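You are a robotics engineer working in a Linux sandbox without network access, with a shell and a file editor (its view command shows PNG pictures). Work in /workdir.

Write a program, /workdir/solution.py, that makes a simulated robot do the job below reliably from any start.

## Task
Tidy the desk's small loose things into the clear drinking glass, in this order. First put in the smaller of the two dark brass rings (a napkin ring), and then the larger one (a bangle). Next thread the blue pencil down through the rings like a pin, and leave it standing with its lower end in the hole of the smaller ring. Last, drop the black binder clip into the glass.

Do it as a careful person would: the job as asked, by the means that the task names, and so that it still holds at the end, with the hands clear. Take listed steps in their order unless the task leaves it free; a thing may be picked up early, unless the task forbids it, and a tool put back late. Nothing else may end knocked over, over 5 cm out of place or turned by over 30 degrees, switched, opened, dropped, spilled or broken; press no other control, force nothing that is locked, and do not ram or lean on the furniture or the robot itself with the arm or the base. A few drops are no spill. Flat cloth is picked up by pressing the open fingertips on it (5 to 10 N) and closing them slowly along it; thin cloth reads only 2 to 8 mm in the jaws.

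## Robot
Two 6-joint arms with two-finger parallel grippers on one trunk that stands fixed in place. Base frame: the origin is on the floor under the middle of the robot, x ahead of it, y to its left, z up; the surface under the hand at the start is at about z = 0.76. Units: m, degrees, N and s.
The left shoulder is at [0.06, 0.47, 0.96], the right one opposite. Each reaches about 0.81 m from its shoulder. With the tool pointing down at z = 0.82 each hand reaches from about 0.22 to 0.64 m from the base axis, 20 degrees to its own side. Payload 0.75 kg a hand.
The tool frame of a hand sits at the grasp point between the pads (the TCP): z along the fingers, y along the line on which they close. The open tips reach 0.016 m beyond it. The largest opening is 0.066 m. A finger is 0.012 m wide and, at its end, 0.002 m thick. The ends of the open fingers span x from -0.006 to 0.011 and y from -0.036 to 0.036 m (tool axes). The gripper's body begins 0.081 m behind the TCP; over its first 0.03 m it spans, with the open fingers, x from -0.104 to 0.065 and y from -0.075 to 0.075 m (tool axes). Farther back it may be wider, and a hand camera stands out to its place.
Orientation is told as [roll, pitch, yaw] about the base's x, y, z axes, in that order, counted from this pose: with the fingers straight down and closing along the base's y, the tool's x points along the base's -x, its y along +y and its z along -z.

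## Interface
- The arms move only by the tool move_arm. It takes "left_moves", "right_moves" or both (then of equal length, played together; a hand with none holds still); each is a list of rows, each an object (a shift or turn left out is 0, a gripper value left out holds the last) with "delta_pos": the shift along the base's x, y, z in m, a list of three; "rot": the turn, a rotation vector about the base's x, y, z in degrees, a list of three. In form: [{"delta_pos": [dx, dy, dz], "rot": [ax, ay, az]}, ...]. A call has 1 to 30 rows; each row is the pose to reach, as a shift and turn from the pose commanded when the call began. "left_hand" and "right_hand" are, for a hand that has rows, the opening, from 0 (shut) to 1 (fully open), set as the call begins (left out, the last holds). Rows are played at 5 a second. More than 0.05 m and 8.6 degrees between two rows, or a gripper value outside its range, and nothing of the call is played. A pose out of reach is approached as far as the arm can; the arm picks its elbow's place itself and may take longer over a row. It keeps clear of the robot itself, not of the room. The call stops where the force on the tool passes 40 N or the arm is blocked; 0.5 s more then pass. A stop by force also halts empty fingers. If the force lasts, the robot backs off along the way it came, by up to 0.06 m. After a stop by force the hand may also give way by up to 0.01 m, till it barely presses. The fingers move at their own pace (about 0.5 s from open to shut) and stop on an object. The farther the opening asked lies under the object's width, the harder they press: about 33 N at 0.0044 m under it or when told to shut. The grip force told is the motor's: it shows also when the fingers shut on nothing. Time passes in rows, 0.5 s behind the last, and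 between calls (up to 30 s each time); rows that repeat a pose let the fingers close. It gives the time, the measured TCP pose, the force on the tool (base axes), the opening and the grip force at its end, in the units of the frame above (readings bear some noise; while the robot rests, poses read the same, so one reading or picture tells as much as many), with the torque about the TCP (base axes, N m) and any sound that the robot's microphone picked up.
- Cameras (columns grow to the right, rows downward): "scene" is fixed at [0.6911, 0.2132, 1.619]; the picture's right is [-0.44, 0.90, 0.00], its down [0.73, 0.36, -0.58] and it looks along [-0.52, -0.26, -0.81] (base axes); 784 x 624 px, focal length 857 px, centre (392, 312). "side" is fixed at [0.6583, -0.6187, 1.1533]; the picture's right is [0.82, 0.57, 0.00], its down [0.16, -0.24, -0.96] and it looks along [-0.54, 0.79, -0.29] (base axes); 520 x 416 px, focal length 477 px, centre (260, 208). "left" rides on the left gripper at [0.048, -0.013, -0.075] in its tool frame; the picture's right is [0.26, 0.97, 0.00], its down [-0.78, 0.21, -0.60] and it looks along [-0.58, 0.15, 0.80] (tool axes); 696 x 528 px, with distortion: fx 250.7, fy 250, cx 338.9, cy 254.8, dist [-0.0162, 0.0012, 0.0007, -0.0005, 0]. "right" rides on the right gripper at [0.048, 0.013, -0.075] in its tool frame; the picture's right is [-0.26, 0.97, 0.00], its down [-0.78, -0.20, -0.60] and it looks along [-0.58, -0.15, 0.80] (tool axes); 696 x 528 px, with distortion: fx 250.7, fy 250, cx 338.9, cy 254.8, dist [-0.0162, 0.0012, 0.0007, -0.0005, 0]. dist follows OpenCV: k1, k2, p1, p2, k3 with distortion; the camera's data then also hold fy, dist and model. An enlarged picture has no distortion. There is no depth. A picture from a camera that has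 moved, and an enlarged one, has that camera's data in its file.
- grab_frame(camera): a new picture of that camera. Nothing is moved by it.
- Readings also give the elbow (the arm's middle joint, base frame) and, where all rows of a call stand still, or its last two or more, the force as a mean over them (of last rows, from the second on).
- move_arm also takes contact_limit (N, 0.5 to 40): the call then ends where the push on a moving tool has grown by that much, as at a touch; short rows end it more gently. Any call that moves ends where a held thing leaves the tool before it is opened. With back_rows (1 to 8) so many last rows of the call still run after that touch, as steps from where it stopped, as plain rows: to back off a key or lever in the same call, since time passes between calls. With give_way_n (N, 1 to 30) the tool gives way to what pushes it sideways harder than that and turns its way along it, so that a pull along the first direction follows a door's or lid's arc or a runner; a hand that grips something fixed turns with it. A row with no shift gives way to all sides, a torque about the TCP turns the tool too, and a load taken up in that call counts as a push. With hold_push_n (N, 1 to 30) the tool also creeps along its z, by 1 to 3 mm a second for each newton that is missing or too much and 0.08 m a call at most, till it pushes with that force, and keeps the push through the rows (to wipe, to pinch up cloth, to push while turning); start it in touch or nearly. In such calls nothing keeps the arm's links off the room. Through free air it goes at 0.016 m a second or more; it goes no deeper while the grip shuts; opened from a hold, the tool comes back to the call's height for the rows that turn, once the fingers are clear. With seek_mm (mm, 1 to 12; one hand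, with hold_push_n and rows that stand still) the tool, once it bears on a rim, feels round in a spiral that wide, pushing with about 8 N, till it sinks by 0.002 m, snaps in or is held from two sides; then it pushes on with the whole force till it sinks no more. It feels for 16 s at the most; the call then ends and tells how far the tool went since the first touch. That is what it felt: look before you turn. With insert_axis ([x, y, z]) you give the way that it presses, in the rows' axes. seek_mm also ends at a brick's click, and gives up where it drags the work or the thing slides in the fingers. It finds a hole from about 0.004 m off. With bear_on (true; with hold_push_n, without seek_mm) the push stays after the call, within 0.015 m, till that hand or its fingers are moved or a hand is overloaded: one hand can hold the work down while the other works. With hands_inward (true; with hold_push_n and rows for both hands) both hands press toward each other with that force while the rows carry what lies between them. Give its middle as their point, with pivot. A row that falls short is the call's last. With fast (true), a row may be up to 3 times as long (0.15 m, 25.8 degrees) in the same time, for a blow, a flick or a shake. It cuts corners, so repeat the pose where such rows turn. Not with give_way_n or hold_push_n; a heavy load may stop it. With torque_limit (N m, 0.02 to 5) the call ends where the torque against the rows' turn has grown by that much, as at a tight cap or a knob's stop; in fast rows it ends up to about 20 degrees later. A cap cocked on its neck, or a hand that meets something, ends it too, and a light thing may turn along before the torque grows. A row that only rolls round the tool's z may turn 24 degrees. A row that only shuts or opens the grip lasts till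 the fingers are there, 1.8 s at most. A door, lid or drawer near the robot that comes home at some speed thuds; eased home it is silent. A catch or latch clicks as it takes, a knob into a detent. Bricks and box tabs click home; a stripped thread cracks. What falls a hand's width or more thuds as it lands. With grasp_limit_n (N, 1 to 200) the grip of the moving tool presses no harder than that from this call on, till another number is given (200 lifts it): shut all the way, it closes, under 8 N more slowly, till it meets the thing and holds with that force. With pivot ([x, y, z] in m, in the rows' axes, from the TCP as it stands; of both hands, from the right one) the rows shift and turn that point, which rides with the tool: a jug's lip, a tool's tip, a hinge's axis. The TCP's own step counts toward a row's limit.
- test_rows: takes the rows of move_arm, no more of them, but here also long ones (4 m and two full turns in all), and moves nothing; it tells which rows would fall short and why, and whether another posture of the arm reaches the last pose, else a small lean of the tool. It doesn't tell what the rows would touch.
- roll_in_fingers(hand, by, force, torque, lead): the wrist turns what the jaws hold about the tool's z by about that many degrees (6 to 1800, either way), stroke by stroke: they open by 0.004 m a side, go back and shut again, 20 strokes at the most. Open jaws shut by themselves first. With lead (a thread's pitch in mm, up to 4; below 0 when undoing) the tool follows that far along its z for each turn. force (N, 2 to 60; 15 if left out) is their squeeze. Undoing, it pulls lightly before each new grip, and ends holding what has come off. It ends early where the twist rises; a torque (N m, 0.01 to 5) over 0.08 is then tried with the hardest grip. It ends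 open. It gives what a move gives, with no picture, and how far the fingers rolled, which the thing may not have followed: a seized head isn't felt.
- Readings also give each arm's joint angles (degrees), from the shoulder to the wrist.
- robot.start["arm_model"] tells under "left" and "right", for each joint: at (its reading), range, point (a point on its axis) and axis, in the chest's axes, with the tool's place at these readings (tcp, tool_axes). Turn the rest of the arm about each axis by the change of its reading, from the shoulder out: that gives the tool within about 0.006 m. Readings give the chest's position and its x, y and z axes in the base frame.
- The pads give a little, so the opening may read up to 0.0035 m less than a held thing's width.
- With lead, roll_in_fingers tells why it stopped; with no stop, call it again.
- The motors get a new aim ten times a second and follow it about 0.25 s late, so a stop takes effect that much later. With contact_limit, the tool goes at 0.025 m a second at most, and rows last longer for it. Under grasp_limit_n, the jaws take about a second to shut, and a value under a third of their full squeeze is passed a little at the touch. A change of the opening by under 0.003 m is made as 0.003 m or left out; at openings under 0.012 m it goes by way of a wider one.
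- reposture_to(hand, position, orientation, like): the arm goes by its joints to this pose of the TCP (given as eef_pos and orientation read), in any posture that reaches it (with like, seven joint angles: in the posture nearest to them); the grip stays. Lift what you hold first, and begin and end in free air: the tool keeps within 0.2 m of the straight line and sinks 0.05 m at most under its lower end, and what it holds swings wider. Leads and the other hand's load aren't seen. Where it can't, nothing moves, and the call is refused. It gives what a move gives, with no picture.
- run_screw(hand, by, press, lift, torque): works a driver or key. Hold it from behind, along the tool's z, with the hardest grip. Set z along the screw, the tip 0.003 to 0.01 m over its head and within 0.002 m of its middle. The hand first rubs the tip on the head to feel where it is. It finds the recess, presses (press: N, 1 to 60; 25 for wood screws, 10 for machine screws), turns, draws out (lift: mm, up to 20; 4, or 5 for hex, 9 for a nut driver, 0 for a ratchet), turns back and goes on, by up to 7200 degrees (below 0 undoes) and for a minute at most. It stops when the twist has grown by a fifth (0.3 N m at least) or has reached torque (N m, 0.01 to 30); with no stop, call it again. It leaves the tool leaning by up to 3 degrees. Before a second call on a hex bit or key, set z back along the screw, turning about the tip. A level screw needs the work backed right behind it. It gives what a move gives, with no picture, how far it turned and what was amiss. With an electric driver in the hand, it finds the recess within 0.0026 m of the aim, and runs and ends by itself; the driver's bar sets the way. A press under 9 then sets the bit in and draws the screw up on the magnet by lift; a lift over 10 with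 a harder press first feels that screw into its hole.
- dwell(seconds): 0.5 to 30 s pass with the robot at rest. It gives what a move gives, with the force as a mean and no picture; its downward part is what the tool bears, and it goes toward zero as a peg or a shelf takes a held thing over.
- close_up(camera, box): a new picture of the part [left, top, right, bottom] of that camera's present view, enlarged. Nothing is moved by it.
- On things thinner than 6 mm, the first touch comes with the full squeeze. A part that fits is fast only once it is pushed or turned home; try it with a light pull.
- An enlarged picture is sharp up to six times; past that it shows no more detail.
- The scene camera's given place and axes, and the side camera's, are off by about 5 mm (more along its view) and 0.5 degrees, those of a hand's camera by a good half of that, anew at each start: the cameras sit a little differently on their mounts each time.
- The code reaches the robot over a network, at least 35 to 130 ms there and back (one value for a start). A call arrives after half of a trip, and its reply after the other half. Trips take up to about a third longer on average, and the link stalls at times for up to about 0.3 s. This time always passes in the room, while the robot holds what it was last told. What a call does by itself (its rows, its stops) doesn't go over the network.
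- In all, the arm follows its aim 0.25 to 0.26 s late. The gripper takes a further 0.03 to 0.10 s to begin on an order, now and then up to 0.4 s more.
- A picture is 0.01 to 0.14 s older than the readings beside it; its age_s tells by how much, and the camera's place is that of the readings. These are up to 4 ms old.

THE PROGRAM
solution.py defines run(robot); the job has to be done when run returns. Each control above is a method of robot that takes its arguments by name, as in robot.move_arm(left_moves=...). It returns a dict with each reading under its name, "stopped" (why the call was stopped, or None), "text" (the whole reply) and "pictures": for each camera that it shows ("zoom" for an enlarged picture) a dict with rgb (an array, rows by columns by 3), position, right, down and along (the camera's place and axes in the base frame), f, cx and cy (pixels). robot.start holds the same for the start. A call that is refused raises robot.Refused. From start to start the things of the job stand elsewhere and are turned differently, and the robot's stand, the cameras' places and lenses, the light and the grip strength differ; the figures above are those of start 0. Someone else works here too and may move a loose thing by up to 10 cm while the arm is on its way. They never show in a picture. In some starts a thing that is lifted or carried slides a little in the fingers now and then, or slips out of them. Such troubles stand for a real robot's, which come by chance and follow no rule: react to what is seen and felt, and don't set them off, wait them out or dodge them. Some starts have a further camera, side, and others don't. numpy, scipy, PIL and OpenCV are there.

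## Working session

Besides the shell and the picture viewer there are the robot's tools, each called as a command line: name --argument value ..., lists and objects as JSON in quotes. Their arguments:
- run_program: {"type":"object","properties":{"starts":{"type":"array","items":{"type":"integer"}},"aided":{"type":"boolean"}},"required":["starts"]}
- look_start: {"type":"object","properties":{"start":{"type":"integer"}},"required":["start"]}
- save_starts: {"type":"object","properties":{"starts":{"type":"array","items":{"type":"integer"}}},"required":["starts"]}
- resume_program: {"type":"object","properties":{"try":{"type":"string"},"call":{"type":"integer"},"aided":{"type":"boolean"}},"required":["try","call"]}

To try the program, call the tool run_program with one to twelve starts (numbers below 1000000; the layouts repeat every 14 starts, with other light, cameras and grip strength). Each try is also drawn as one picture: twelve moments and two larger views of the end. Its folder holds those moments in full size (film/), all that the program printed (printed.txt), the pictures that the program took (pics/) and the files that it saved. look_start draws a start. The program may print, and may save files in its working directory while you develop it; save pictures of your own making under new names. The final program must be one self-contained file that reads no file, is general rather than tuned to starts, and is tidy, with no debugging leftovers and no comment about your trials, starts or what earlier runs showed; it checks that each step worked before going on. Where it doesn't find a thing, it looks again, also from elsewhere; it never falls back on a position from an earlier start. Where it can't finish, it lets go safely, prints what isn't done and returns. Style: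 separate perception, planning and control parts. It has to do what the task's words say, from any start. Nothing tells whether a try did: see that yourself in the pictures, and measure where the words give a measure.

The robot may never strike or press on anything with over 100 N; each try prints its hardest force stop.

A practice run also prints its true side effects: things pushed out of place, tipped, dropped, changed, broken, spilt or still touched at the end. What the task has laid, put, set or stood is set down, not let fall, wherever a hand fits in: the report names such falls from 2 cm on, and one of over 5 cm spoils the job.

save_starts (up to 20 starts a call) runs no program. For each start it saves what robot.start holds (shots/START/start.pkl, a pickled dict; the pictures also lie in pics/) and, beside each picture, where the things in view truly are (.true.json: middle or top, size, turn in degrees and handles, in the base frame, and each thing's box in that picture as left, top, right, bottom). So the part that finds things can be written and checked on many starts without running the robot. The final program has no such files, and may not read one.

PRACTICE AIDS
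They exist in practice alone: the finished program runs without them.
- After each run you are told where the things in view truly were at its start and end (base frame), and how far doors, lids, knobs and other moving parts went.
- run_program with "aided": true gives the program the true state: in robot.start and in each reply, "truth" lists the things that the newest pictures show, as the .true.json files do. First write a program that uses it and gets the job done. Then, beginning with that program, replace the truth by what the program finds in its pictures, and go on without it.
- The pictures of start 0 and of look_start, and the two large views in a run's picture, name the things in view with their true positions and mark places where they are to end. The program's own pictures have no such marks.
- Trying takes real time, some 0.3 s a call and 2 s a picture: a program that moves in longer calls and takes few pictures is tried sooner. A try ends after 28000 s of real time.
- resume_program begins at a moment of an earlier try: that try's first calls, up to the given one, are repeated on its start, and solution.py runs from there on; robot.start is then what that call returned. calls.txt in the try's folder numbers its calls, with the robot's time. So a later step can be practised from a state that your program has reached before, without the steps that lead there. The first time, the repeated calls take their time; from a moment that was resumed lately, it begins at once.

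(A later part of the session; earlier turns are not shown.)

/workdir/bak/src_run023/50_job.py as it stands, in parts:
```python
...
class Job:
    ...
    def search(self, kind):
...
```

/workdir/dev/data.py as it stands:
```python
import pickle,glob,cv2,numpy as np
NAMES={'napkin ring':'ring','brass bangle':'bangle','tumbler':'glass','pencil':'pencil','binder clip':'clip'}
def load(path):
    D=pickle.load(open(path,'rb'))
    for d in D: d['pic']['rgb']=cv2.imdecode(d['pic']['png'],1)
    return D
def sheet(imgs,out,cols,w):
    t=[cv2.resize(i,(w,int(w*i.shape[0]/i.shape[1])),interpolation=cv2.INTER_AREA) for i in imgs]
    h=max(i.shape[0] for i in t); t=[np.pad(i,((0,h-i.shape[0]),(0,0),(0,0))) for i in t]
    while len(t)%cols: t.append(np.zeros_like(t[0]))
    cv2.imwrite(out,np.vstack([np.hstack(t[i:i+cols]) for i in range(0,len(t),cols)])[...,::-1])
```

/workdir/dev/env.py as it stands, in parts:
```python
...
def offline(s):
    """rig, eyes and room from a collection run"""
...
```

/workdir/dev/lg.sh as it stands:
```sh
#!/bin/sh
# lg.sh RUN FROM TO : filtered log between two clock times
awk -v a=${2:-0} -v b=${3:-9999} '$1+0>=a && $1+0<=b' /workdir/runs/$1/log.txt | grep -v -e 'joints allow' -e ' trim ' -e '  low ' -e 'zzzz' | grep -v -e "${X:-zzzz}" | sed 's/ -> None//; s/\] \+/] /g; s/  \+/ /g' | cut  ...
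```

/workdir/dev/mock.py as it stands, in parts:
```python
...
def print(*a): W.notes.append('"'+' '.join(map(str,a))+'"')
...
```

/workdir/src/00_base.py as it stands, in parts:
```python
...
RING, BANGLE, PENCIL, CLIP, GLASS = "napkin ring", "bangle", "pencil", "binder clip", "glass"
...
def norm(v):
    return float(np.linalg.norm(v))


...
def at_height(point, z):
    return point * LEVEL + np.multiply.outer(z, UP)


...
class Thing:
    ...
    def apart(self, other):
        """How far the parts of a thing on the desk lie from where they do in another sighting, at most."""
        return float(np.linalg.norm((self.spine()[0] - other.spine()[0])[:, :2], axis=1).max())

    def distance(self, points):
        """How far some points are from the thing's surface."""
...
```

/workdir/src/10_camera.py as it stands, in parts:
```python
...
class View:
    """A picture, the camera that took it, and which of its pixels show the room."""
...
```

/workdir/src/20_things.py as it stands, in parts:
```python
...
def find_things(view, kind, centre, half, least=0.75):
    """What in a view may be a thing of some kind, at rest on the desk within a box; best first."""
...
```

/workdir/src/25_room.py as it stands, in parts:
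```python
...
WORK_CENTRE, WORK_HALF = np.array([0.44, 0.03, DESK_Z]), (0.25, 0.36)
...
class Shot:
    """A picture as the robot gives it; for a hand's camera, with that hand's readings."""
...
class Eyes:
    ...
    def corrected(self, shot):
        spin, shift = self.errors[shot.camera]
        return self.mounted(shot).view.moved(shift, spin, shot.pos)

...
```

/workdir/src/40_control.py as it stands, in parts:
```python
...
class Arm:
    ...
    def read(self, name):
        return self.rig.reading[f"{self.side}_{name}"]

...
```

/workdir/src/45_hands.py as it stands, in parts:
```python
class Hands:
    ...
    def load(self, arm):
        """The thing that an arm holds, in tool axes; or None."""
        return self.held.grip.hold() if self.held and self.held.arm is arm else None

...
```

```bash
cd /workdir && X='pic\|TEXT' W=175 sh dev/lg.sh 025_start36 150 260 | grep -v -e pencil_line -e 'glass_moved' -e align -e 'release '; echo; X='pic\|TEXT' W=175 sh dev/lg.sh 025_start37 300 445 | grep -v -e pencil_line -e 'glass_moved' -e 'release ' -e 'bring !!' -e 'take !!'
```

```text
 150.3 travel [left [0.3 0.42 1.06] yaw 0 p 0] | [0.3002 0.4209 1.0637] gap 0.0660 F [12. -3. 4.]
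 150.3 glance [] 
 156.5 travel [left [0.249 0.0713 0.8872] yaw 275 p 0 0.0280] | [0.2477 0.0709 0.8874] gap 0.0281 F [-5. 14. 2.]
 156.5 thing [left pencil] -> <pencil [0.2385 0.2062 0.764 ] [-0.06 1. 0. ] s0.55> 
 158.1 thing [left pencil] -> <pencil [0.2398 0.2062 0.764 ] [-0.06 1. 0. ] s0.50> 
 167.1 feel [] -> True | [0.247 0.0652 0.7777] gap 0.0281 F [ 1. -1. -0.]
 170.8 grip [0.0000] | [0.2475 0.0635 0.7778] gap 0.0060 F [ 4. -10. 0.]
 170.8 STOPPED call 130 stopped in row 3 (left hand): the held thing left the tool; the commanded pose is now the measured one
 172.7 take !! Trouble a move was stopped: stopped in row 3 (left hand): the held thing left the tool; the commanded pose is now the measured one
 172.7 bring !! Trouble a move was stopped: stopped in row 3 (left hand): the held thing left the tool; the commanded pose is now the measured one
 172.7 PRINT a move was stopped: stopped in row 3 (left hand): the held thing left the tool; the commanded pose is now the measured one
 172.7 viewpoint [left []] -> Pose([0.3302 0.0358 0.9256] yaw 30 p 16 c1.7) 
 179.5 travel [left [0.3302 0.0358 0.9256] yaw 30 p 16 0.0660] | [0.3296 0.036 0.9232] gap 0.0655 F [-8. 19. -3.]
 179.5 TRUE pencil [0.251, 0.129, 0.764] 96.0 68
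 179.5 two_views [left [napkin ring] 0.1000] -> [view view] | [0.3296 0.036 0.9232] gap 0.0655 F [-8. 19. -3.]
 179.5 fit_ring [<bangle [0.4453 0.088 0.851 ] [0. 0. 1.] s0.00> [[0] [0] arr(11,)] arr(17,)] -> <bangle [0.4453 0.0888 0.8358] [-0.53 0.12 0.84] s0.52> 
 179.5 fit_standing_pencil [[0.4453 0.088 0.772 ]] -> <pencil [0.4449 0.0901 0.772 ] [ 0.12 0.2 -0.97] s-0.08> 
 179.5 inspect [pencil] 
 186.5 travel [left [0.3 0.42 1.06] yaw 0 p 0] | [0.2985 0.4185 1.0614] gap 0.0655 F [12. -3. 6.]
 186.5 glance [] 
 194.0 travel [right [0.2543 0.049 0.8859] yaw 275 p -10 0.0280] | [0.2552 0.0487 0.8852] gap 0.0281 F [ -7. -17. 1.]
 194.0 thing [right pencil] -> <pencil [0.2422 0.2108 0.764 ] [-0.08 1. 0. ] s0.59> 
 195.3 thing [right pencil] -> <pencil [0.2455 0.2119 0.764 ] [-0.06 1. 0. ] s0.57> 
 202.8 feel [] -> True | [0.2558 0.0663 0.7844] gap 0.0283 F [-2. -7. 2.]
 206.5 grip [0.0000] | [0.2536 0.0672 0.7857] gap 0.0055 F [-0. -0. -1.]
 207.8 take [Pick(right G(pencil p-10 r180 b0.14 l0) yaw -85 c2.5 relay None)] | [0.2545 0.0664 0.8107] gap 0.0055 F [ 1. 1. -9.]
 207.8 STOPPED call 157 stopped in row 5 (right hand): the held thing left the tool; the commanded pose is now the measured one
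 209.9 travel !! Trouble a move was stopped: stopped in row 5 (right hand): the held thing left the tool; the commanded pose is now the measured one
 209.9 thread !! Trouble a move was stopped: stopped in row 5 (right hand): the held thing left the tool; the commanded pose is now the measured one
 209.9 bring !! Trouble the pencil has slipped
 209.9 PRINT the pencil has slipped
 209.9 viewpoint [right []] -> Pose([ 0.3692 -0.0075 0.9211] yaw 45 p 16 c1.4) 
 219.1 travel [right [ 0.3692 -0.0075 0.9211] yaw 45 p 16 0.0660] | [ 0.3673 -0.0072 0.9226] gap 0.0658 F [12. 20. 0.]
 219.1 TRUE pencil [0.252, 0.11, 0.764] 94.0 72
 219.1 two_views [right [napkin ring] 0.1000] -> [view view] | [ 0.3673 -0.0072 0.9226] gap 0.0658 F [12. 20. 0.]
 219.1 fit_ring [<bangle [0.4453 0.088 0.851 ] [0. 0. 1.] s0.00> [[0] [0] arr(11,)] arr(17,)] -> <bangle [0.4441 0.0912 0.8302] [-0.53 0.13 0.84] s0.57> 
 219.1 fit_standing_pencil [[0.4453 0.088 0.772 ]] -> <pencil [0.4694 0.0986 0.772 ] [ 0.05 0.33 -0.94] s-0.08> 
 219.1 inspect [pencil] 
 225.3 travel [right [ 0.3 -0.42 1.06] yaw 0 p 0] | [ 0.2996 -0.4196 1.0606] gap 0.0658 F [12. 3. 4.]
 225.3 glance [] 
 232.5 travel [right [0.2518 0.0557 0.8872] yaw 94 p 0 0.0280] | [0.2522 0.0558 0.8877] gap 0.0276 F [ -8. -21. -0.]
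 232.5 thing [right pencil] -> <pencil [0.2449 0.1974 0.764 ] [-0.07 1. 0. ] s0.86> 
 234.1 thing [right pencil] -> <pencil [0.2475 0.2005 0.764 ] [-0.06 1. 0. ] s0.80> 
 240.5 feel [] -> True | [0.2552 0.0623 0.7832] gap 0.0278 F [3. 9. 0.]
 244.7 grip [0.0000] | [0.2569 0.0648 0.7864] gap 0.0055 F [ 6. 14. 1.]
 246.1 take [Pick(right G(pencil p0 r0 b0.14 l0) yaw 94 c3.3 relay None)] | [0.2562 0.063 0.8089] gap 0.0055 F [ 0. 3. -8.]
 254.9 travel [right [0.4324 0.1007 1.0483] yaw 220 p -85] | [0.4316 0.1006 1.0461] gap 0.0055 F [ 9. 19. -6.]
 254.9 viewpoint [left] -> Pose([0.4868 0.1949 0.9441] yaw 255 p 30 c6.8) 

 302.8 feel [] -> True | [ 0.4507 -0.0923 0.7755] gap 0.0496 F [ 6. 7. -2.]
 307.0 grip [0.0000] | [ 0.4497 -0.0955 0.7771] gap 0.0310 F [-7. -8. -0.]
 308.3 take [Pick(right G(binder p-20 r180 b0.001 l0) yaw -163 c5.7 relay None)] | [ 0.4495 -0.0962 0.8047] gap 0.0322 F [-3. -4. -9.]
 316.8 travel [right [0.2964 0.0365 0.9595] yaw 120 p 38 None] | [0.2944 0.0353 0.9632] gap 0.0307 F [3. 4. 5.]
 316.8 TRUE binder clip [0.291, 0.044, 0.935] -152.0 62
 316.8 glass [right <binder [0.2918 0.0401 0.9506] [ 0.28 -0.46 -0.85] s0.00>] -> <glass [0.2708 0.0791 0.853 ] [0. 0. 1.] s0.55> 
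 318.3 TRUE binder clip [0.285, 0.06, 0.904] -152.0 61
 318.3 glass [right <binder [0.2845 0.0557 0.9189] [ 0.27 -0.46 -0.84] s0.00>] -> <glass [0.2672 0.0795 0.8488] [0. 0. 1.] s0.51> 
 323.1 TRUE binder clip [0.275, 0.08, 0.893] -154.0 82
 323.1 glass [right <binder [0.2738 0.0745 0.9104] [ 0.09 -0.16 -0.98] s0.00>] -> <glass [0.2629 0.0891 0.8528] [0. 0. 1.] s0.61> 
 327.6 TRUE binder clip [0.271, 0.089, 0.892] -153.0 83
 327.6 glass [right <binder [0.2689 0.0834 0.9095] [ 0.09 -0.15 -0.99] s0.00>] -> <glass [0.2643 0.0869 0.8527] [0. 0. 1.] s0.73> 
 327.6 hover [right functools.partial(<bound method _wrap.<locals>.w of <<run_pa] -> Pose([0.2753 0.0724 0.8793] yaw 120 p 60 c3.2) | [0.2738 0.0748 0.9191] gap 0.0307 F [2. 5
 335.0 grip [0.0390] | [0.2767 0.0725 0.8788] gap 0.0386 F [-3. -7. 2.]
 338.3 put_in [] 
 338.3 bring [binder clip] 
 346.1 travel [right [ 0.3 -0.42 1.06] yaw 0 p 0] | [ 0.2994 -0.4227 1.062 ] gap 0.0386 F [11. 3. 6.]
 346.1 TRUE brass bangle [0.268, 0.088, 0.834] -61.0 29
 346.1 TRUE pencil [0.266, 0.104, 0.852] -78.0 94
 346.1 TRUE binder clip [0.276, 0.076, 0.81] -151.0 69
 346.1 glance [] 
 356.5 travel [right [ 0.4988 -0.1453 0.8833] yaw 259 p -20 0.0500] | [ 0.4984 -0.1481 0.882 ] gap 0.0496 F [-15. -12. 1.]
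 356.5 thing [right binder clip] -> <binder [ 0.5495 -0.1047 0.766 ] [0.26 0.96 0. ] s0.40> 
 358.4 thing [right binder clip] 
 358.4 PRINT the binder clip is not where it was
 369.2 travel [right [ 0.3 -0.42 1.06] yaw 0 p 0] | [ 0.2964 -0.4213 1.0618] gap 0.0496 F [12. 4. 7.]
 369.2 glance [] 
 379.8 travel [right [ 0.5027 -0.1197 0.8892] yaw 79 p 10 0.0500] | [ 0.5021 -0.1197 0.8864] gap 0.0496 F [-18. -14. -1.]
 379.8 thing [right binder clip] -> <binder [ 0.5511 -0.1099 0.766 ] [0.38 0.92 0. ] s0.40> 
 381.8 thing [right binder clip] -> <binder [ 0.5507 -0.1096 0.766 ] [0.33 0.94 0. ] s0.41> 
 393.4 feel [] -> True | [ 0.5499 -0.1069 0.7894] gap 0.0496 F [22. 16. -0.]
 397.6 grip [0.0000] | [ 0.5477 -0.11 0.7915] gap 0.0000 F [ 6. 4. -1.]
 399.4 grip [0.0500] | [ 0.548 -0.1095 0.7913] gap 0.0505 F [ 9. 8. -0.]
 399.4 PRINT the fingers missed the binder clip
 406.5 travel [right [ 0.3 -0.42 1.06] yaw 0 p 0] | [ 0.299 -0.4211 1.0623] gap 0.0505 F [12. 3. 8.]
 406.5 glance [] 
 418.1 travel [right [ 0.501 -0.1209 0.8883] yaw 254 p -10 0.0500] | [ 0.4999 -0.1224 0.8882] gap 0.0505 F [-17. -15. -2.]
 418.1 OTHER usb stick [0.542, -0.099, 0.764] 0
 418.1 thing [right binder clip] 
 418.1 PRINT the binder clip is not where it was
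 425.1 travel [right [ 0.3 -0.42 1.06] yaw 0 p 0] | [ 0.2987 -0.4205 1.0624] gap 0.0505 F [12. 4. 7.]
 425.1 glance [] 
 425.1 viewpoint [left []] -> Pose([0.3355 0.1896 0.9228] yaw 240 p 16 c1.4) 
 433.4 travel [left [0.3355 0.1896 0.9228] yaw 240 p 16 0.0660] | [0.3353 0.1902 0.9221] gap 0.0661 F [-9. 8. 0.]
 433.4 align 0.47 shift [ 7. -7.7 -5.7] tilt [ 0.5 2. -0. ] grain 0.35
 433.4 align 0.47 shift [ 4.9 -2.9 -0.2] tilt [0.5 1.1 0. ] grain 0.47
 433.4 two_views [left [napkin ring] 0.1000] -> [view view] | [0.3353 0.1902 0.9221] gap 0.0661 F [-9. 8. 0.]
 433.4 fit_dark_lump [binder clip [0.2643 0.0869 0.772 ]] -> <binder [0.2643 0.0839 0.835 ] [0. 0. 1.] s0.78> 
 433.4 fit_standing_pencil [[0.2643 0.0869 0.772 ]] -> <pencil [0.2672 0.0726 0.772 ] [ 0.04 -0.37 -0.93] s1.02> 
 433.4 fit_ring [<bangle [0.2643 0.0869 0.851 ] [0. 0. 1.] s0.00> [[0] [0] arr(11,)] arr(17,)] -> <bangle [0.2635 0.0889 0.8358] [ 0.11 -0.47 0.87] s0.41> 
 433.4 inspect [binder clip] 
 441.9 travel [left [0.3 0.42 1.06] yaw 0 p 0] | [0.2998 0.4198 1.0614] gap 0.0661 F [12. -3. 5.]
 441.9 END [<glass [0.2643 0.0869 0.851 ] [0. 0. 1.] s0.61> <napkin [0.2655 0.0861 0.7748] [-0.04 -0.02 1. ] s0.52> <bangle [0.2635 0.0889 0.8358] [ 0.11 -0.47 0.87] s0.41> <p
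```

```bash
cd /workdir && grep -n 'pic ' runs/025_start32/log.txt | awk '$2>294 && $2<345 {print $2,$4,$5}' | tr '\n' ';'; cat dev/rec.py; cat dev/t18.py
```

```text
295.3 45 left;296.9 46 left;300.1 47 left;302.6 48 left;302.6 49 scene;307.8 50 left;311.6 51 left;313.1 52 left;317.9 53 left;323.3 54 left;323.3 55 scene;323.3 56 scene;327.9 57 left;329.6 58 left;334.6 59 left;338.7 60 left;344.0 61 left;344.0 62 scene;exec(open('/workdir/dev/env.py').read())
def rec(run):
    R=pickle.load(open(glob.glob(f'/workdir/runs/{run}*/rec.pkl')[0],'rb'))
    for r in R:
        v=View.__new__(View); v.__dict__.update(r['view']); r['raw']=cv2.imdecode(v.rgb,1); v.rgb=r['raw']*r['gains']; v.clear=cv2.imdecode(v.clear,0).astype(np.float32); r['view']=v
        r['things']={k:Thing(k,*x) for k,x in r['things'].items()}
    return R
def crop(r,centre=None,half=0.08,draw=(),size=400,gain=1.0):
    v=r['view']; c=r['things'][GLASS].point if centre is None else centre
    p=v.project(c); h=half/v.grain(c)*(1.0 if r['cam'] in('scene','side') else 1.15); k=size/2/h
    im=cv2.warpAffine(np.clip(r['raw']*gain,0,255).astype(np.uint8),np.array([[k,0,size/2-k*p[0]],[0,k,size/2-k*p[1]]]),(size,size),flags=cv2.INTER_CUBIC)
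    for t in draw:
        for q in v.project(t.spine()[0] if isinstance(t,Thing) else t): cv2.circle(im,tuple(((q-p)*k+size/2).round().astype(int).tolist()),1,(0,255,0),-1)
    return im
if __name__=='__main__':
    R=rec(sys.argv[1]); ims=[]
    for i in map(int,sys.argv[2:]):
        r=R[i]; im=r['raw'].copy() if r['cam']!='scene' else crop(r,half=0.12,size=528); im=np.clip(im*1.4,0,255).astype(np.uint8); cv2.putText(im,f"{i} {r['cam']}",(5,22),0,0.8,(255,255,0),2); ims.append(im)
    sheet(ims,'/workdir/v/a.png',min(len(ims),3),520)
# hover views: old rim fit against align with rings
exec(open('/workdir/dev/rec.py').read().split("if __name__")[0])
import re
def hovers(run):
    out=[];last=None;inside=set()
    for l in open(f'/workdir/runs/{run}/log.txt'):
        m=re.search(r' pic (\d+) ',l)
        if m: last=int(m.group(1))
        if ' glass [' in l: out.append((last,'clip' if 'binder' in l else 'ring' if 'napkin' in l else 'bangle' if 'bangle' in l else 'none'))
    return out
if __name__=='__main__':
  for run in sys.argv[2:]:
    R=rec(run); ims=[]
    for i,what in hovers(run):
        if what not in sys.argv[1]: continue
        r=R[i]; v=r['view']; g=r['things'][GLASS]
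        rings=[r['things'][k] for k in {'ring':(),'bangle':(RING,)}.get(what,(RING,BANGLE))]
        old=find_things(v,GLASS,g.point,(0.025,0.025),0.4)[:1]
        t0=time.time(); v2,m=align(v,g,rings,0.025); dt=time.time()-t0
        p=v.position+v.axes@v2.axes.T@(g.point-v2.position)
        f=fit_round(v,GLASS,p,0.4)
        T=np.array([*r['truth']['tumbler'][0][:2],0.851])
        ray=g.point-v.position; el=np.degrees(np.arcsin(-unit(ray)[2]))
        print(run[-2:],i,what,f'el {el:.0f} d {norm(ray):.3f} old',*( [f'{old[0].score:.2f}',(1000*(old[0].point-T)).round(0)] if old else ['-']),f'| al {m:.2f}',(1000*(p-T)).round(0),turn_between(v.axes,v2.axes).round(0)[:2],f'| rim {f.score:.2f}',(1000*(f.point-T)).round(0))
```

```bash
cd /workdir && python dev/rec.py 025_start32 46 47 48 50 54 60; cat dev/env.py; python dev/t18.py clip 025_start32 | head -24
```

```text
import sys,glob,time; sys.path.insert(0,'/workdir/dev')
from data import *
for _f in sorted(glob.glob('/workdir/src/[0-4]*.py')): exec(compile(open(_f).read(),_f,'exec'))
np.set_printoptions(precision=4,suppress=True,linewidth=200)
def shotset(s):
    d=pickle.load(open(f'/workdir/shots/{s}/start.pkl','rb')); return d
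def axes_of(d,side): return Rotation.from_euler('xyz',d[side+'_orientation'],degrees=True).as_matrix()@TOOL_DOWN
KIND={'napkin ring':RING,'brass bangle':BANGLE,'tumbler':GLASS,'pencil':PENCIL,'binder clip':CLIP}
def true_thing(t):
    k=KIND[t['name']]; c=np.array(t['centre'])
    if k==PENCIL: w=heading(t['yaw']); return Thing(k,c+w*0.086,w)
    if k==CLIP: w=heading(t['yaw']+90); return Thing(k,at_height(c-w*0.0155,REST_Z[k]),w)
    return Thing(k,at_height(c,REST_Z[k]))
def views_of(path):
    """calibrated views of a collection run"""
    D=load(path); gains={d['cam']:white_balance(d['pic']['rgb']) for d in D if d['tag']=='start'}
    mount={}
    for side in('left','right'):
        mount[side]=fit_mount([Shot(side,View(d['pic'],gains[side]),d['tcp'],d['axes'],d['gap']) for d in D if d['cam']==side and d['tag'] in('start','near','far')])
    for d in D:
        v=View(d['pic'],gains[d['cam']])
        if d['cam'] in mount: v=v.moved(d['axes']@mount[d['cam']]); hide_fingers(v,d['tcp'],d['axes'],d['gap'])
        d['view']=v; d['true']={KIND[t['name']]:true_thing(t) for t in d['truth'] or [] if t['name'] in KIND}
    return D
class FakeRobot:
    def __init__(s,start): s.start=start
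def offline(s):
    """rig, eyes and room from a collection run"""
    D=load(f'/workdir/runs/012_start{s}/data.pkl'); st=shotset(s%20)
    st['pictures']={d['cam']:d['pic'] for d in D if d['tag']=='start'}
    rig=Rig(FakeRobot(st)); eyes=Eyes(rig)
    shots=[Shot(d['cam'],View(d['pic'],eyes.gains[d['cam']]),d['pic']['position'] if d['tcp'] is None else d['tcp'],d['axes'],d['gap']) for d in D if d['tag'] in('start','near','far') and d['cam']!='side']
    eyes.first=shots[:3]
    things=eyes.calibrate(shots); room=Room([eyes.corrected(x) for x in shots],things)
    T={}
    for d in D[:10]:
        for t in d['truth'] or []: T[t['name']+(str(t['centre']) if t['name']=='lid' else '')]=t
    return rig,eyes,room,T
32 45 clip el 45 d 0.198 old 0.51 [ 17. -13.   5.] | al 0.31 [15. -8. 10.] [-0.  1.] | rim 0.53 [11.  4. 21.]
32 46 clip el 44 d 0.160 old 0.53 [13. -3. 12.] | al 0.40 [ 14. -10.   9.] [ 0. -0.] | rim 0.54 [13. -2. 13.]
32 47 clip el 35 d 0.108 old 0.39 [23.  3.  2.] | al 0.33 [ 30. -12.  16.] [ 2. -2.] | rim 0.55 [25. -2. 20.]
32 48 clip el 35 d 0.107 old - | al 0.34 [28. -9. 17.] [ 2. -1.] | rim 0.46 [28. -8. 16.]
32 50 clip el 45 d 0.197 old 0.41 [  9. -25.  -0.] | al 0.27 [17. -6. 18.] [-2.  0.] | rim 0.42 [ 16. -11.  13.]
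32 51 clip el 46 d 0.197 old 0.57 [12. -4. 11.] | al 0.37 [ 13. -13.   5.] [-3. -0.] | rim 0.57 [12. -4. 11.]
32 52 clip el 45 d 0.161 old 0.51 [13. -2. 12.] | al 0.41 [ 14. -11.  10.] [-1. -0.] | rim 0.51 [ 14. -11.  10.]
32 53 clip el 36 d 0.109 old 0.42 [22.  6.  2.] | al 0.33 [ 27. -10.  16.] [1. 0.] | rim 0.56 [25. -2. 20.]
32 54 clip el 46 d 0.200 old 0.36 [ 10. -12.   6.] | al 0.26 [19. -3. 20.] [-3.  0.] | rim 0.38 [18. -5. 20.]
32 57 clip el 45 d 0.196 old 0.49 [14. -3. 14.] | al 0.30 [15. -7. 10.] [0. 2.] | rim 0.53 [13. -1. 16.]
32 58 clip el 44 d 0.161 old 0.49 [14. -4. 10.] | al 0.33 [14. -4. 10.] [0. 1.] | rim 0.51 [14. -4. 10.]
32 59 clip el 35 d 0.108 old 0.46 [ 22. -12.  -5.] | al 0.32 [ 29. -14.  15.] [ 1. -0.] | rim 0.50 [26. -6. 20.]
32 60 clip el 35 d 0.106 old 0.58 [20.  2. -2.] | al 0.24 [ 31. -20.  11.] [ 1. -1.] | rim 0.43 [ 30. -22.  11.]
32 61 clip el 46 d 0.198 old 0.36 [  8. -18.  -2.] | al 0.25 [16. -7. 16.] [-2.  0.] | rim 0.40 [20.  2. 26.]
32 63 clip el 46 d 0.199 old 0.53 [14. -5. 11.] | al 0.29 [16. -8.  8.] [-1. -0.] | rim 0.56 [13. -1. 15.]
32 64 clip el 44 d 0.160 old 0.51 [14. -3. 11.] | al 0.38 [ 15. -10.  10.] [-2.  0.] | rim 0.52 [14. -3. 12.]
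32 65 clip el 36 d 0.108 old 0.43 [22.  6.  3.] | al 0.33 [ 30. -14.  14.] [ 2. -1.] | rim 0.48 [27. -6. 18.]
32 66 clip el 35 d 0.107 old - | al 0.34 [28. -7. 16.] [2. 1.] | rim 0.45 [28. -6. 16.]
32 68 clip el 46 d 0.199 old 0.34 [  8. -15.   2.] | al 0.25 [16. -7. 18.] [-2.  1.] | rim 0.38 [ 16. -11.  14.]
32 74 clip el 45 d 0.195 old - | al 0.25 [-1. -1.  4.] [-2.  2.] | rim 0.50 [ 2. -4.  8.]
32 75 clip el 42 d 0.156 old 0.65 [-0.  6. -6.] | al 0.34 [-0.  6. -7.] [-0.  2.] | rim 0.67 [-0.  6. -7.]
32 76 clip el 31 d 0.128 old 0.59 [ 0. -3. -1.] | al 0.22 [ 0.  3. -3.] [ 1. -1.] | rim 0.59 [-1.  0. -2.]
32 77 clip el 30 d 0.128 old 0.62 [-1. -1. -1.] | al 0.21 [-1. -2. -1.] [0. 0.] | rim 0.62 [-1. -1. -2.]
```

View /workdir/v/a.png

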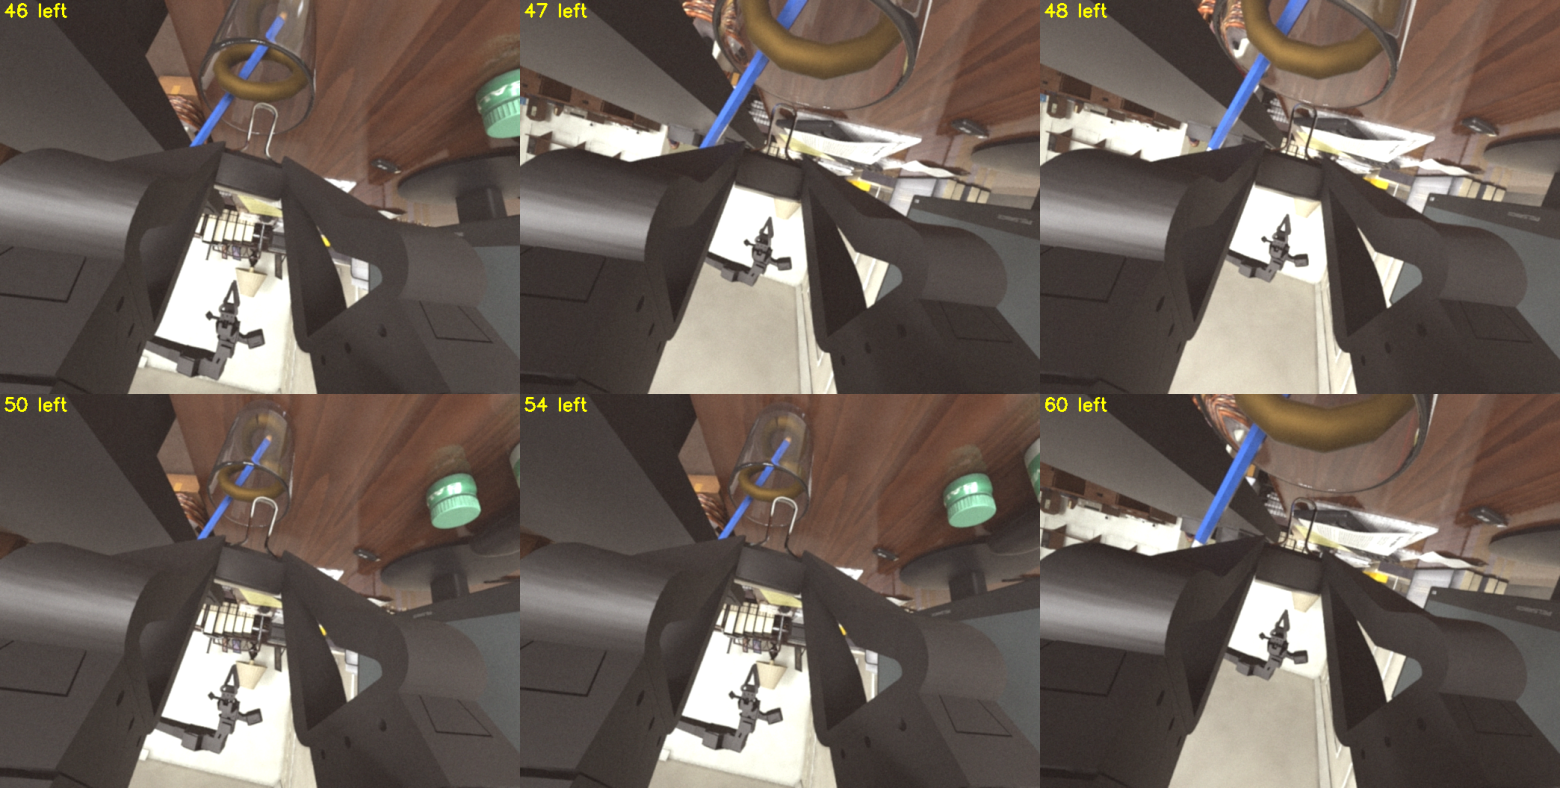

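```bash
cd /workdir && cat > dev/t21.py <<'EOF'
"""hover looks: error of the held thing's place relative to the rim, as seen against true"""
import re, sys, glob, numpy as np
def nums(s): return np.array([float(x) for x in re.findall(r'-?\d+\.?\d*(?:e-?\d+)?', s)])
rows = {}
for r in sorted(sum([glob.glob(f'/workdir/runs/{p}*') for p in sys.argv[1:]], [])):
    try: L = open(r + '/log.txt').read().split('\n')
    except Exception: continue
    T = {}; seq = []; fresh = set()
    for l in L:
        m = re.search(r'TRUE (napkin|brass|binder|tumbler)[a-z ]*(.*)', l)
        if m: T[m.group(1)] = nums(m.group(2))[:3]; fresh.add(m.group(1))
        if ' travel ' in l: seq = []
        m = re.search(r' glass \[\w+ <(\w+) (.*)>\] -> <glass (.*)>', l)
        if m:
            k = {'bangle': 'brass'}.get(m.group(1), m.group(1)); b = nums(m.group(2)); g = nums(m.group(3))
            c = b[:3] + (0.0155 * b[3:6] if k == 'binder' else 0)
            if k in fresh:
                rim = np.r_[T['tumbler'][:2], 0.851]
                seq.append((1000 * (g[2] - 0.851), 1000 * (c - T[k])[2], 1000 * ((c - g[:3]) - (T[k] - rim)), g[-1]))
            fresh = set()
        if ' hover ' in l and '|' in l and seq:
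            rows.setdefault(k, []).append(seq)
            if k == 'binder': print(r[14:], 'seen higher', [round(s[0]) for s in seq], 'hand lower', [round(s[1]) for s in seq], 'rel err', seq[-1][2].round(0), [s[3] for s in seq])
            seq = []
for k, seqs in rows.items():
    e = np.array([s[-1][2] for s in seqs]); lo = np.array([s[-1][1] for s in seqs]); e2 = np.array([s[1][2] for s in seqs if len(s) > 1])
    print(k, len(e), 'last err mean', e.mean(0).round(1), 'sd', e.std(0).round(1), 'max', abs(e - e.mean(0)).max(0).round(0), '| hand lower', lo.mean().round(1), lo.std().round(1), '| 2nd', e2.mean(0).round(1), e2.std(0).round(1))
EOF
python dev/t21.py 023 024 025
```

```text
025_start27 seen higher [-9, -1, -2] hand lower [2, 1, -2] rel err [-3.  1.  0.] [np.float64(0.51), np.float64(0.51), np.float64(0.65)]
025_start28 seen higher [-18, -1, -2, 2, -3, -3] hand lower [3, 3, 1, 1, 0, 1] rel err [-8. -6.  4.] [np.float64(0.72), np.float64(0.66), np.float64(0.55), np.float64(0.55), np.float64(0.55), np.float64(0.58)]
025_start29 seen higher [12, 3, 3, 2] hand lower [-2, -2, 0, 0] rel err [ 4.  1. -2.] [np.float64(0.53), np.float64(0.52), np.float64(0.57), np.float64(0.6)]
025_start30 seen higher [-1, -1, -2] hand lower [2, 1, 0] rel err [-1.  4.  2.] [np.float64(0.48), np.float64(0.53), np.float64(0.39)]
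025_start32 seen higher [-3, -6, -1, -1] hand lower [0, -1, -1, -2] rel err [ 1.  2. -1.] [np.float64(0.42), np.float64(0.65), np.float64(0.59), np.float64(0.62)]
025_start33 seen higher [6, 4, 1, -6, 4, 2] hand lower [3, 2, 0, 1, 0, 0] rel err [ 0.  1. -2.] [np.float64(0.56), np.float64(0.57), np.float64(0.49), np.float64(0.51), np.float64(0.49), np.float64(0.49)]
025_start36 seen higher [-4, -3, -3, -3] hand lower [-5, -5, -7, -7] rel err [-3.  1. -4.] [np.float64(0.41), np.float64(0.56), np.float64(0.55), np.float64(0.57)]
025_start37 seen higher [2, -2, 2, 2] hand lower [2, 2, 2, 2] rel err [ 3. -8.  0.] [np.float64(0.55), np.float64(0.51), np.float64(0.61), np.float64(0.73)]
napkin 12 last err mean [-0.7  0.3  2.5] sd [1.  1.2 1.3] max [2. 2. 3.] | hand lower 1.2 2.8 | 2nd [-0.6  0.3  1.7] [1.4 1.6 2. ]
brass 12 last err mean [-0.8  0.2  1.5] sd [1.5 1.4 1.4] max [3. 3. 3.] | hand lower 1.7 3.5 | 2nd [-0.4  0.5  0.6] [1.7 2.9 2.1]
binder 8 last err mean [-0.8 -0.4 -0.4] sd [3.6 3.9 2.3] max [7. 7. 4.] | hand lower -1.1 2.6 | 2nd [-0.5  0.1  1.2] [3.6 2.9 3.3]
```

```bash
cd /workdir && ls -d runs/012_* | tr '\n' ' '; cat > dev/t22.py <<'EOF'
exec(open('/workdir/dev/env.py').read())
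for s in map(int, sys.argv[1:]):
    rig, eyes, room, T = offline(s)
    D = load(f'/workdir/runs/012_start{s}/data.pkl')
    shots = [Shot(d['cam'], View(d['pic'], eyes.gains[d['cam']]), d['pic']['position'] if d['tcp'] is None else d['tcp'], d['axes'], d['gap']) for d in D if d['tag'] in ('start', 'near', 'far') and d['cam'] != 'side']
    clip = room.things[CLIP]; out = []
    def dist(p):
        i = np.round((np.clip(p, room.LOW, room.HIGH - room.CELL) - room.LOW) / room.CELL).astype(int); return room.distance[tuple(i)]
    for sh in shots:
        for t in find_things(eyes.corrected(sh), CLIP, WORK_CENTRE, WORK_HALF):
            if t.score > 0.36:
                if clip.apart(t) < 0.02 or norm(t.point - clip.point) < 0.02: out.append(f'{sh.camera[0]}:{t.score:.2f}')
                else:
                    name = min((k for k in T if 'centre' in T[k]), key=lambda k: norm(np.subtract(T[k]['centre'], t.point)))
                    out.append(f'[{sh.camera[0]} {name[:8]} {t.score:.2f} d{1000 * dist(t.point):.0f}]')
    print(s, *out, 'clip d', round(1000 * dist(clip.point)), 'usb d', [round(1000 * dist(at_height(np.array(T[k]['centre']), 0.766))) for k in T if 'usb' in k])
EOF
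python dev/t22.py $(ls -d runs/012_* | sed 's/.*start//')
```

```text
runs/012_start14 runs/012_start15 runs/012_start16 runs/012_start17 runs/012_start18 runs/012_start19 runs/012_start20 14 s:0.73 [s usb stic 0.40 d104] [s usb stic 0.40 d104] [s pencil 0.36 d-11] [r usb stic 0.42 d104] [r usb stic 0.39 d89] [l vitamin  0.41 d23] [l lid[0.67 0.39 d18] [r usb stic 0.40 d89] [r usb stic 0.39 d104] s:0.75 [s usb stic 0.41 d104] [s usb stic 0.38 d96] l:0.67 [l vitamin  0.38 d23] r:0.60 [r usb stic 0.37 d104] s:0.69 [s pencil 0.41 d62] [s usb stic 0.40 d104] [s usb stic 0.38 d96] [s pencil 0.37 d-11] clip d 62 usb d [97]
15 s:0.74 [s letter 0.42 d8] [s pencil 0.41 d40] [s stapled  0.40 d-14] [s usb stic 0.40 d96] r:0.62 [r usb stic 0.40 d96] [r letter 0.39 d-8] [r usb stic 0.39 d82] l:0.72 [l ink bott 0.42 d36] [l tumbler 0.38 d89] l:0.64 [l ink bott 0.41 d23] r:0.49 s:0.76 [s letter 0.40 d8] [s usb stic 0.40 d96] [s usb stic 0.39 d96] [s stapled  0.37 d-18] [s stapled  0.36 d8] [l usb stic 0.37 d96] l:0.37 r:0.61 [r usb stic 0.38 d91] s:0.78 [s usb stic 0.44 d96] [s letter 0.41 d8] [s stapled  0.41 d-14] [s usb stic 0.39 d88] [s stapled  0.36 d8] clip d 109 usb d [96]
16 s:0.65 [s stapled  0.37 d-8] r:0.50 [r usb stic 0.39 d104] [r usb stic 0.39 d96] [r stapled  0.37 d-8] [l lid[0.67 0.41 d8] [l pencil 0.36 d-16] [l lid[0.67 0.39 d-11] [r usb stic 0.41 d80] [r usb stic 0.38 d104] s:0.64 [s stapled  0.37 d-8] [l binder c 0.58 d96] r:0.60 [r usb stic 0.39 d96] s:0.67 [s stapled  0.39 d-8] clip d 74 usb d [96]
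17 s:0.59 [s stapled  0.38 d-8] [r usb stic 0.43 d91] [r usb stic 0.41 d80] [r stapled  0.36 d-8] [l ink bott 0.46 d32] l:0.37 [l ink bott 0.39 d40] s:0.60 [s stapled  0.38 d-8] l:0.47 [l usb stic 0.41 d89] [l ink bott 0.38 d56] r:0.45 [r napkin r 0.38 d-16] s:0.63 [s usb stic 0.36 d91] clip d 29 usb d [82]
18 s:0.69 [s usb stic 0.45 d104] [s usb stic 0.44 d107] [r usb stic 0.42 d97] [r letter 0.37 d-8] [r usb stic 0.36 d112] l:0.64 [l usb stic 0.42 d96] [l ink bott 0.40 d-11] [l ink bott 0.39 d-8] [r usb stic 0.38 d97] [r stapled  0.37 d-8] [s stapled  0.37 d-16] l:0.69 [l ink bott 0.40 d-8] [l usb stic 0.38 d96] r:0.69 s:0.69 [s usb stic 0.43 d104] [s usb stic 0.42 d107] clip d 74 usb d [97]
19 s:0.70 [s brass ba 0.44 d8] [s napkin r 0.36 d226] [r usb stic 0.49 d64] [r usb stic 0.45 d88] [r stapled  0.37 d-8] [r usb stic 0.45 d88] [r usb stic 0.44 d80] [r stapled  0.36 d-8] s:0.72 [s brass ba 0.44 d-8] l:0.67 [l usb stic 0.41 d64] [l usb stic 0.40 d88] r:0.68 [r usb stic 0.43 d64] [r usb stic 0.43 d88] [r napkin r 0.38 d235] [r stapled  0.36 d-8] s:0.64 [s brass ba 0.44 d8] clip d 104 usb d [80]
20 s:0.45 [r usb stic 0.43 d97] [r letter 0.38 d8] [r usb stic 0.38 d104] [l ink bott 0.45 d-16] [l ink bott 0.40 d-16] r:0.58 [r usb stic 0.42 d96] [r stapled  0.37 d-8] [r letter 0.36 d8] s:0.47 l:0.74 [l usb stic 0.39 d112] [l ink bott 0.37 d8] [r stapled  0.43 d8] [r usb stic 0.42 d104] [r usb stic 0.42 d97] clip d 121 usb d [104]
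```

```bash
cd /workdir && for r in runs/02[3-5]_*; do [ -f $r/log.txt ] && awk '/ thing \[.*binder/{s=$0; sub(/.* s/,"",s); sub(/>.*/,"",s); if ($0 ~ /None/) s="-"; a=a " " s} / take /{if(a!="") printf "[%s ]", a; a=""}' $r/log.txt; done | sed 's/ 0\./ /g'; echo; for r in runs/02[3-5]_*; do [ -f $r/log.txt ] && grep fit_dark_lump $r/log.txt | sed 's/.* s//; s/>//' | tr '\n' ' '; done; echo; sed -n 1,171p src/10_camera.py | grep -n -e '^def ' -e '^class ' -e '    def '; sed -n 110,243p src/00_base.py
```

```text
[ 60 63 ][ 64 63 ][ 68 59 ][ 69 67 ][ 70 68 ][ 51 61 ][ 54 45 ][ 61 66 ][ 54 44 ][ 64 54 ][ 68 72 ][ 53 56 ][ 55 61 ][ 41 42 ][ 61 55 ][ 68 60 ][ 66 63 64 ][ 72 66 ][ 68 65 ][ 62 62 ][ 57 59 57 ][ 68 66 ][ 69 72 ][ 68 66 ][ 51 61 ][ 57 66 ][ 40 - ][ 40 41 ][ - ]
0.46  0.55  0.55  0.36  0.58  0.83  0.68  0.50  0.63  0.80  0.46  0.88  0.58  0.78  
8:def lookup(image, xy, outside=0.0):
16:def blur(image, sigma):
20:def grid(*axes):
25:def climb(score, start, steps, reaches=(3, 2, 2)):
35:def white_balance(rgb):
44:class View:
47:    def __init__(self, picture, gains):
56:    def moved(self, shift=0.0, spin=np.eye(3), pivot=0.0):
64:    def project(self, points):
74:    def shows(self, points):
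77:    def hide(self, points):
81:    def grain(self, point):
86:class Patch:
89:    def __init__(self, view, centre, half, step, axes=np.eye(3)):
100:    def point(self, cells):
104:    def cell(self, points):
110:    def at(self, image, points):
113:    def blur(self, image, sigma):
116:    def peaks(self, image, apart, count):
124:def hide_fingers(view, pos, axes, gap):
134:def hide_thing(view, thing):
141:def finger_outline(gap):
154:def fit_mount(shots):
167:    def score(shifts):


def tipped(tilts):
    """The rotation matrices of level rotation vectors, which are given as rows of (x, y)."""
    return turn(np.column_stack([tilts, np.zeros(len(tilts))]))


@dataclass
class Thing:
    """Where a thing is.

    The point is the centre of a ring, of the glass's rim or of the clip's body, or the pencil's tip.
    The way is a ring's axis, the way the pencil points, or the way the clip's handles point.
    """
    kind: str
    point: np.ndarray
    way: np.ndarray = field(default_factory=UP.copy)
    score: float = 0.0

    def placed(self, pos, axes):
        """A thing given in tool axes, in the room."""
        return replace(self, point=pos + axes @ self.point, way=axes @ self.way)

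    def held(self, pos, axes):
        """A thing given in the room, in tool axes."""
        return replace(self, point=(self.point - pos) @ axes, way=self.way @ axes)

    def frame(self):
        """Axes whose third is the thing's way."""
        first = unit(np.cross([0.3, 0.95, 0.1], self.way))
        return np.column_stack([first, np.cross(self.way, first), self.way])

    def spine(self):
        """The centres of a chain of balls that fills the thing, and the balls' radius."""
        if self.kind == PENCIL:
            return self.point - np.linspace(0, PENCIL_LENGTH, 18)[:, None] * self.way, 0.005
        if self.kind == CLIP:
            return self.point + np.linspace(0, 0.032, 4)[:, None] * self.way, 0.015
        return self.point + circle(RADIUS[self.kind], 16) @ self.frame().T, TUBE

    def middle(self):
        return self.point - (self.kind == PENCIL) * PENCIL_LENGTH / 2 * self.way

    def apart(self, other):
        """How far the parts of a thing on the desk lie from where they do in another sighting, at most."""
        return float(np.linalg.norm((self.spine()[0] - other.spine()[0])[:, :2], axis=1).max())

    def distance(self, points):
        """How far some points are from the thing's surface."""
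        centres, radius = self.spine()
        along = (points - self.point) @ self.way
        out = np.linalg.norm(points - self.point - along[..., None] * self.way, axis=-1)
        if self.kind in RADIUS:
            return np.hypot(out - RADIUS[self.kind], along) - radius
        ends = (centres - self.point) @ self.way
        return np.hypot(out, along - np.clip(along, ends.min(), ends.max())) - radius


class Kinematics:
    """One arm: waist, shoulder, elbow, forearm roll, wrist pitch and wrist roll.

    The hand truly lies a little off its readings: turned by the skew, and shifted by the offset.
    """

    JOINTS = [0, 1, 3, 4, 5, 6]
    FLANGE = np.array([[0.0, 0.0, 1.0], [0.0, 1.0, 0.0], [-1.0, 0.0, 0.0]])

    def __init__(self, model, chest):
        points = np.array(model["point"])
        shoulder, elbow, wrist = points[1], points[3], points[5]
        self.shoulder = shoulder + np.round(chest, 3)
        self.upper = norm(elbow - shoulder)
        self.fore = norm(wrist - elbow)
        self.hand = norm(np.array(model["tcp"]) - wrist)
        self.crank = angle_between(elbow - shoulder, UP) - model["at"][1]
        spin = np.sign(model["axis"][0][2])
        self.signs = np.array([spin, 1, 1, spin, 1, spin])
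        self.limits = np.sort(np.array(model["range"])[self.JOINTS] * self.signs[:, None])
        self.skew, self.offset = np.eye(3), np.zeros(3)

    def from_reading(self, angles):
        return np.array(angles)[self.JOINTS] * self.signs

    def chain(self, q):
        """Elbow, wrist, TCP and tool axes for joint angles, as the robot reckons them."""
        q = np.asarray(q, float)
        waist = axis_turn(2, q[..., 0])
        elbow = self.shoulder + self.upper * (waist @ axis_turn(1, q[..., 1] + self.crank))[..., 2]
        fore = waist @ axis_turn(1, q[..., 1] + q[..., 2] - 90)
        wrist = elbow + self.fore * fore[..., 0]
        axes = fore @ axis_turn(0, q[..., 3]) @ axis_turn(1, q[..., 4]) @ axis_turn(0, q[..., 5]) @ self.FLANGE
        return elbow, wrist, wrist + self.hand * axes[..., 2], axes

    def corrected(self, pos, axes):
        return pos + self.offset, self.skew @ axes

    def pose(self, q):
        return self.corrected(*self.chain(q)[2:])

    def to_wrist(self, pos, axes):
        return pos - self.offset - self.hand * axes[..., 2] @ self.skew - self.shoulder

    def stretch(self, pos, axes):
        """The wrist's distance from the shoulder, as a share of the most that it can be."""
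        return np.linalg.norm(self.to_wrist(pos, axes), axis=-1) / (self.upper + self.fore)

    def within_reach(self, pos, axes):
        """The place nearest to a given one, at its height, that the arm reaches with ease."""
        w = self.to_wrist(pos, axes)
        most = np.sqrt(np.maximum((0.97 * (self.upper + self.fore)) ** 2 - w[..., 2] ** 2, 0.04))
        return pos - unit(w * LEVEL) * np.maximum(np.hypot(w[..., 0], w[..., 1]) - most, 0)[..., None]

    def joints(self, pos, axes):
        """Joint angles for a pose, with the elbow up and the wrist bent down; the arm is straight if out of reach."""
        w = self.to_wrist(pos, axes)
        d = np.clip(np.linalg.norm(w, axis=-1), 0.05, 0.9995 * (self.upper + self.fore))
        lift = np.degrees(np.arccos((self.upper ** 2 + d ** 2 - self.fore ** 2) / (2 * self.upper * d)))
        inner = np.degrees(np.arccos((self.upper ** 2 + self.fore ** 2 - d ** 2) / (2 * self.upper * self.fore)))
        waist = np.degrees(np.arctan2(w[..., 1], w[..., 0]))
        shoulder = np.degrees(np.arctan2(np.hypot(w[..., 0], w[..., 1]), w[..., 2])) - lift - self.crank
        elbow = 180 - inner + self.crank
        fore = axis_turn(2, waist) @ axis_turn(1, shoulder + elbow - 90)
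        m = np.swapaxes(fore, -1, -2) @ self.skew.T @ axes @ self.FLANGE.T
        wrist = np.degrees([np.arctan2(m[..., 1, 0], -m[..., 2, 0]), np.arccos(np.clip(m[..., 0, 0], -1, 1)),
                            np.arctan2(m[..., 0, 1], m[..., 0, 2])])
        return np.stack([waist, shoulder, elbow, *wrist], axis=-1)

    def jacobian(self, q):
        """Shift of the TCP and turn of the tool per degree of each joint."""
        pos, axes = self.pose(q)
        moved, turned = self.pose(q + 0.01 * np.eye(6))
        spins = Rotation.from_matrix(turned @ axes.T).as_rotvec(degrees=True)
        return (moved - pos).T / 0.01, spins.T / 0.01
```

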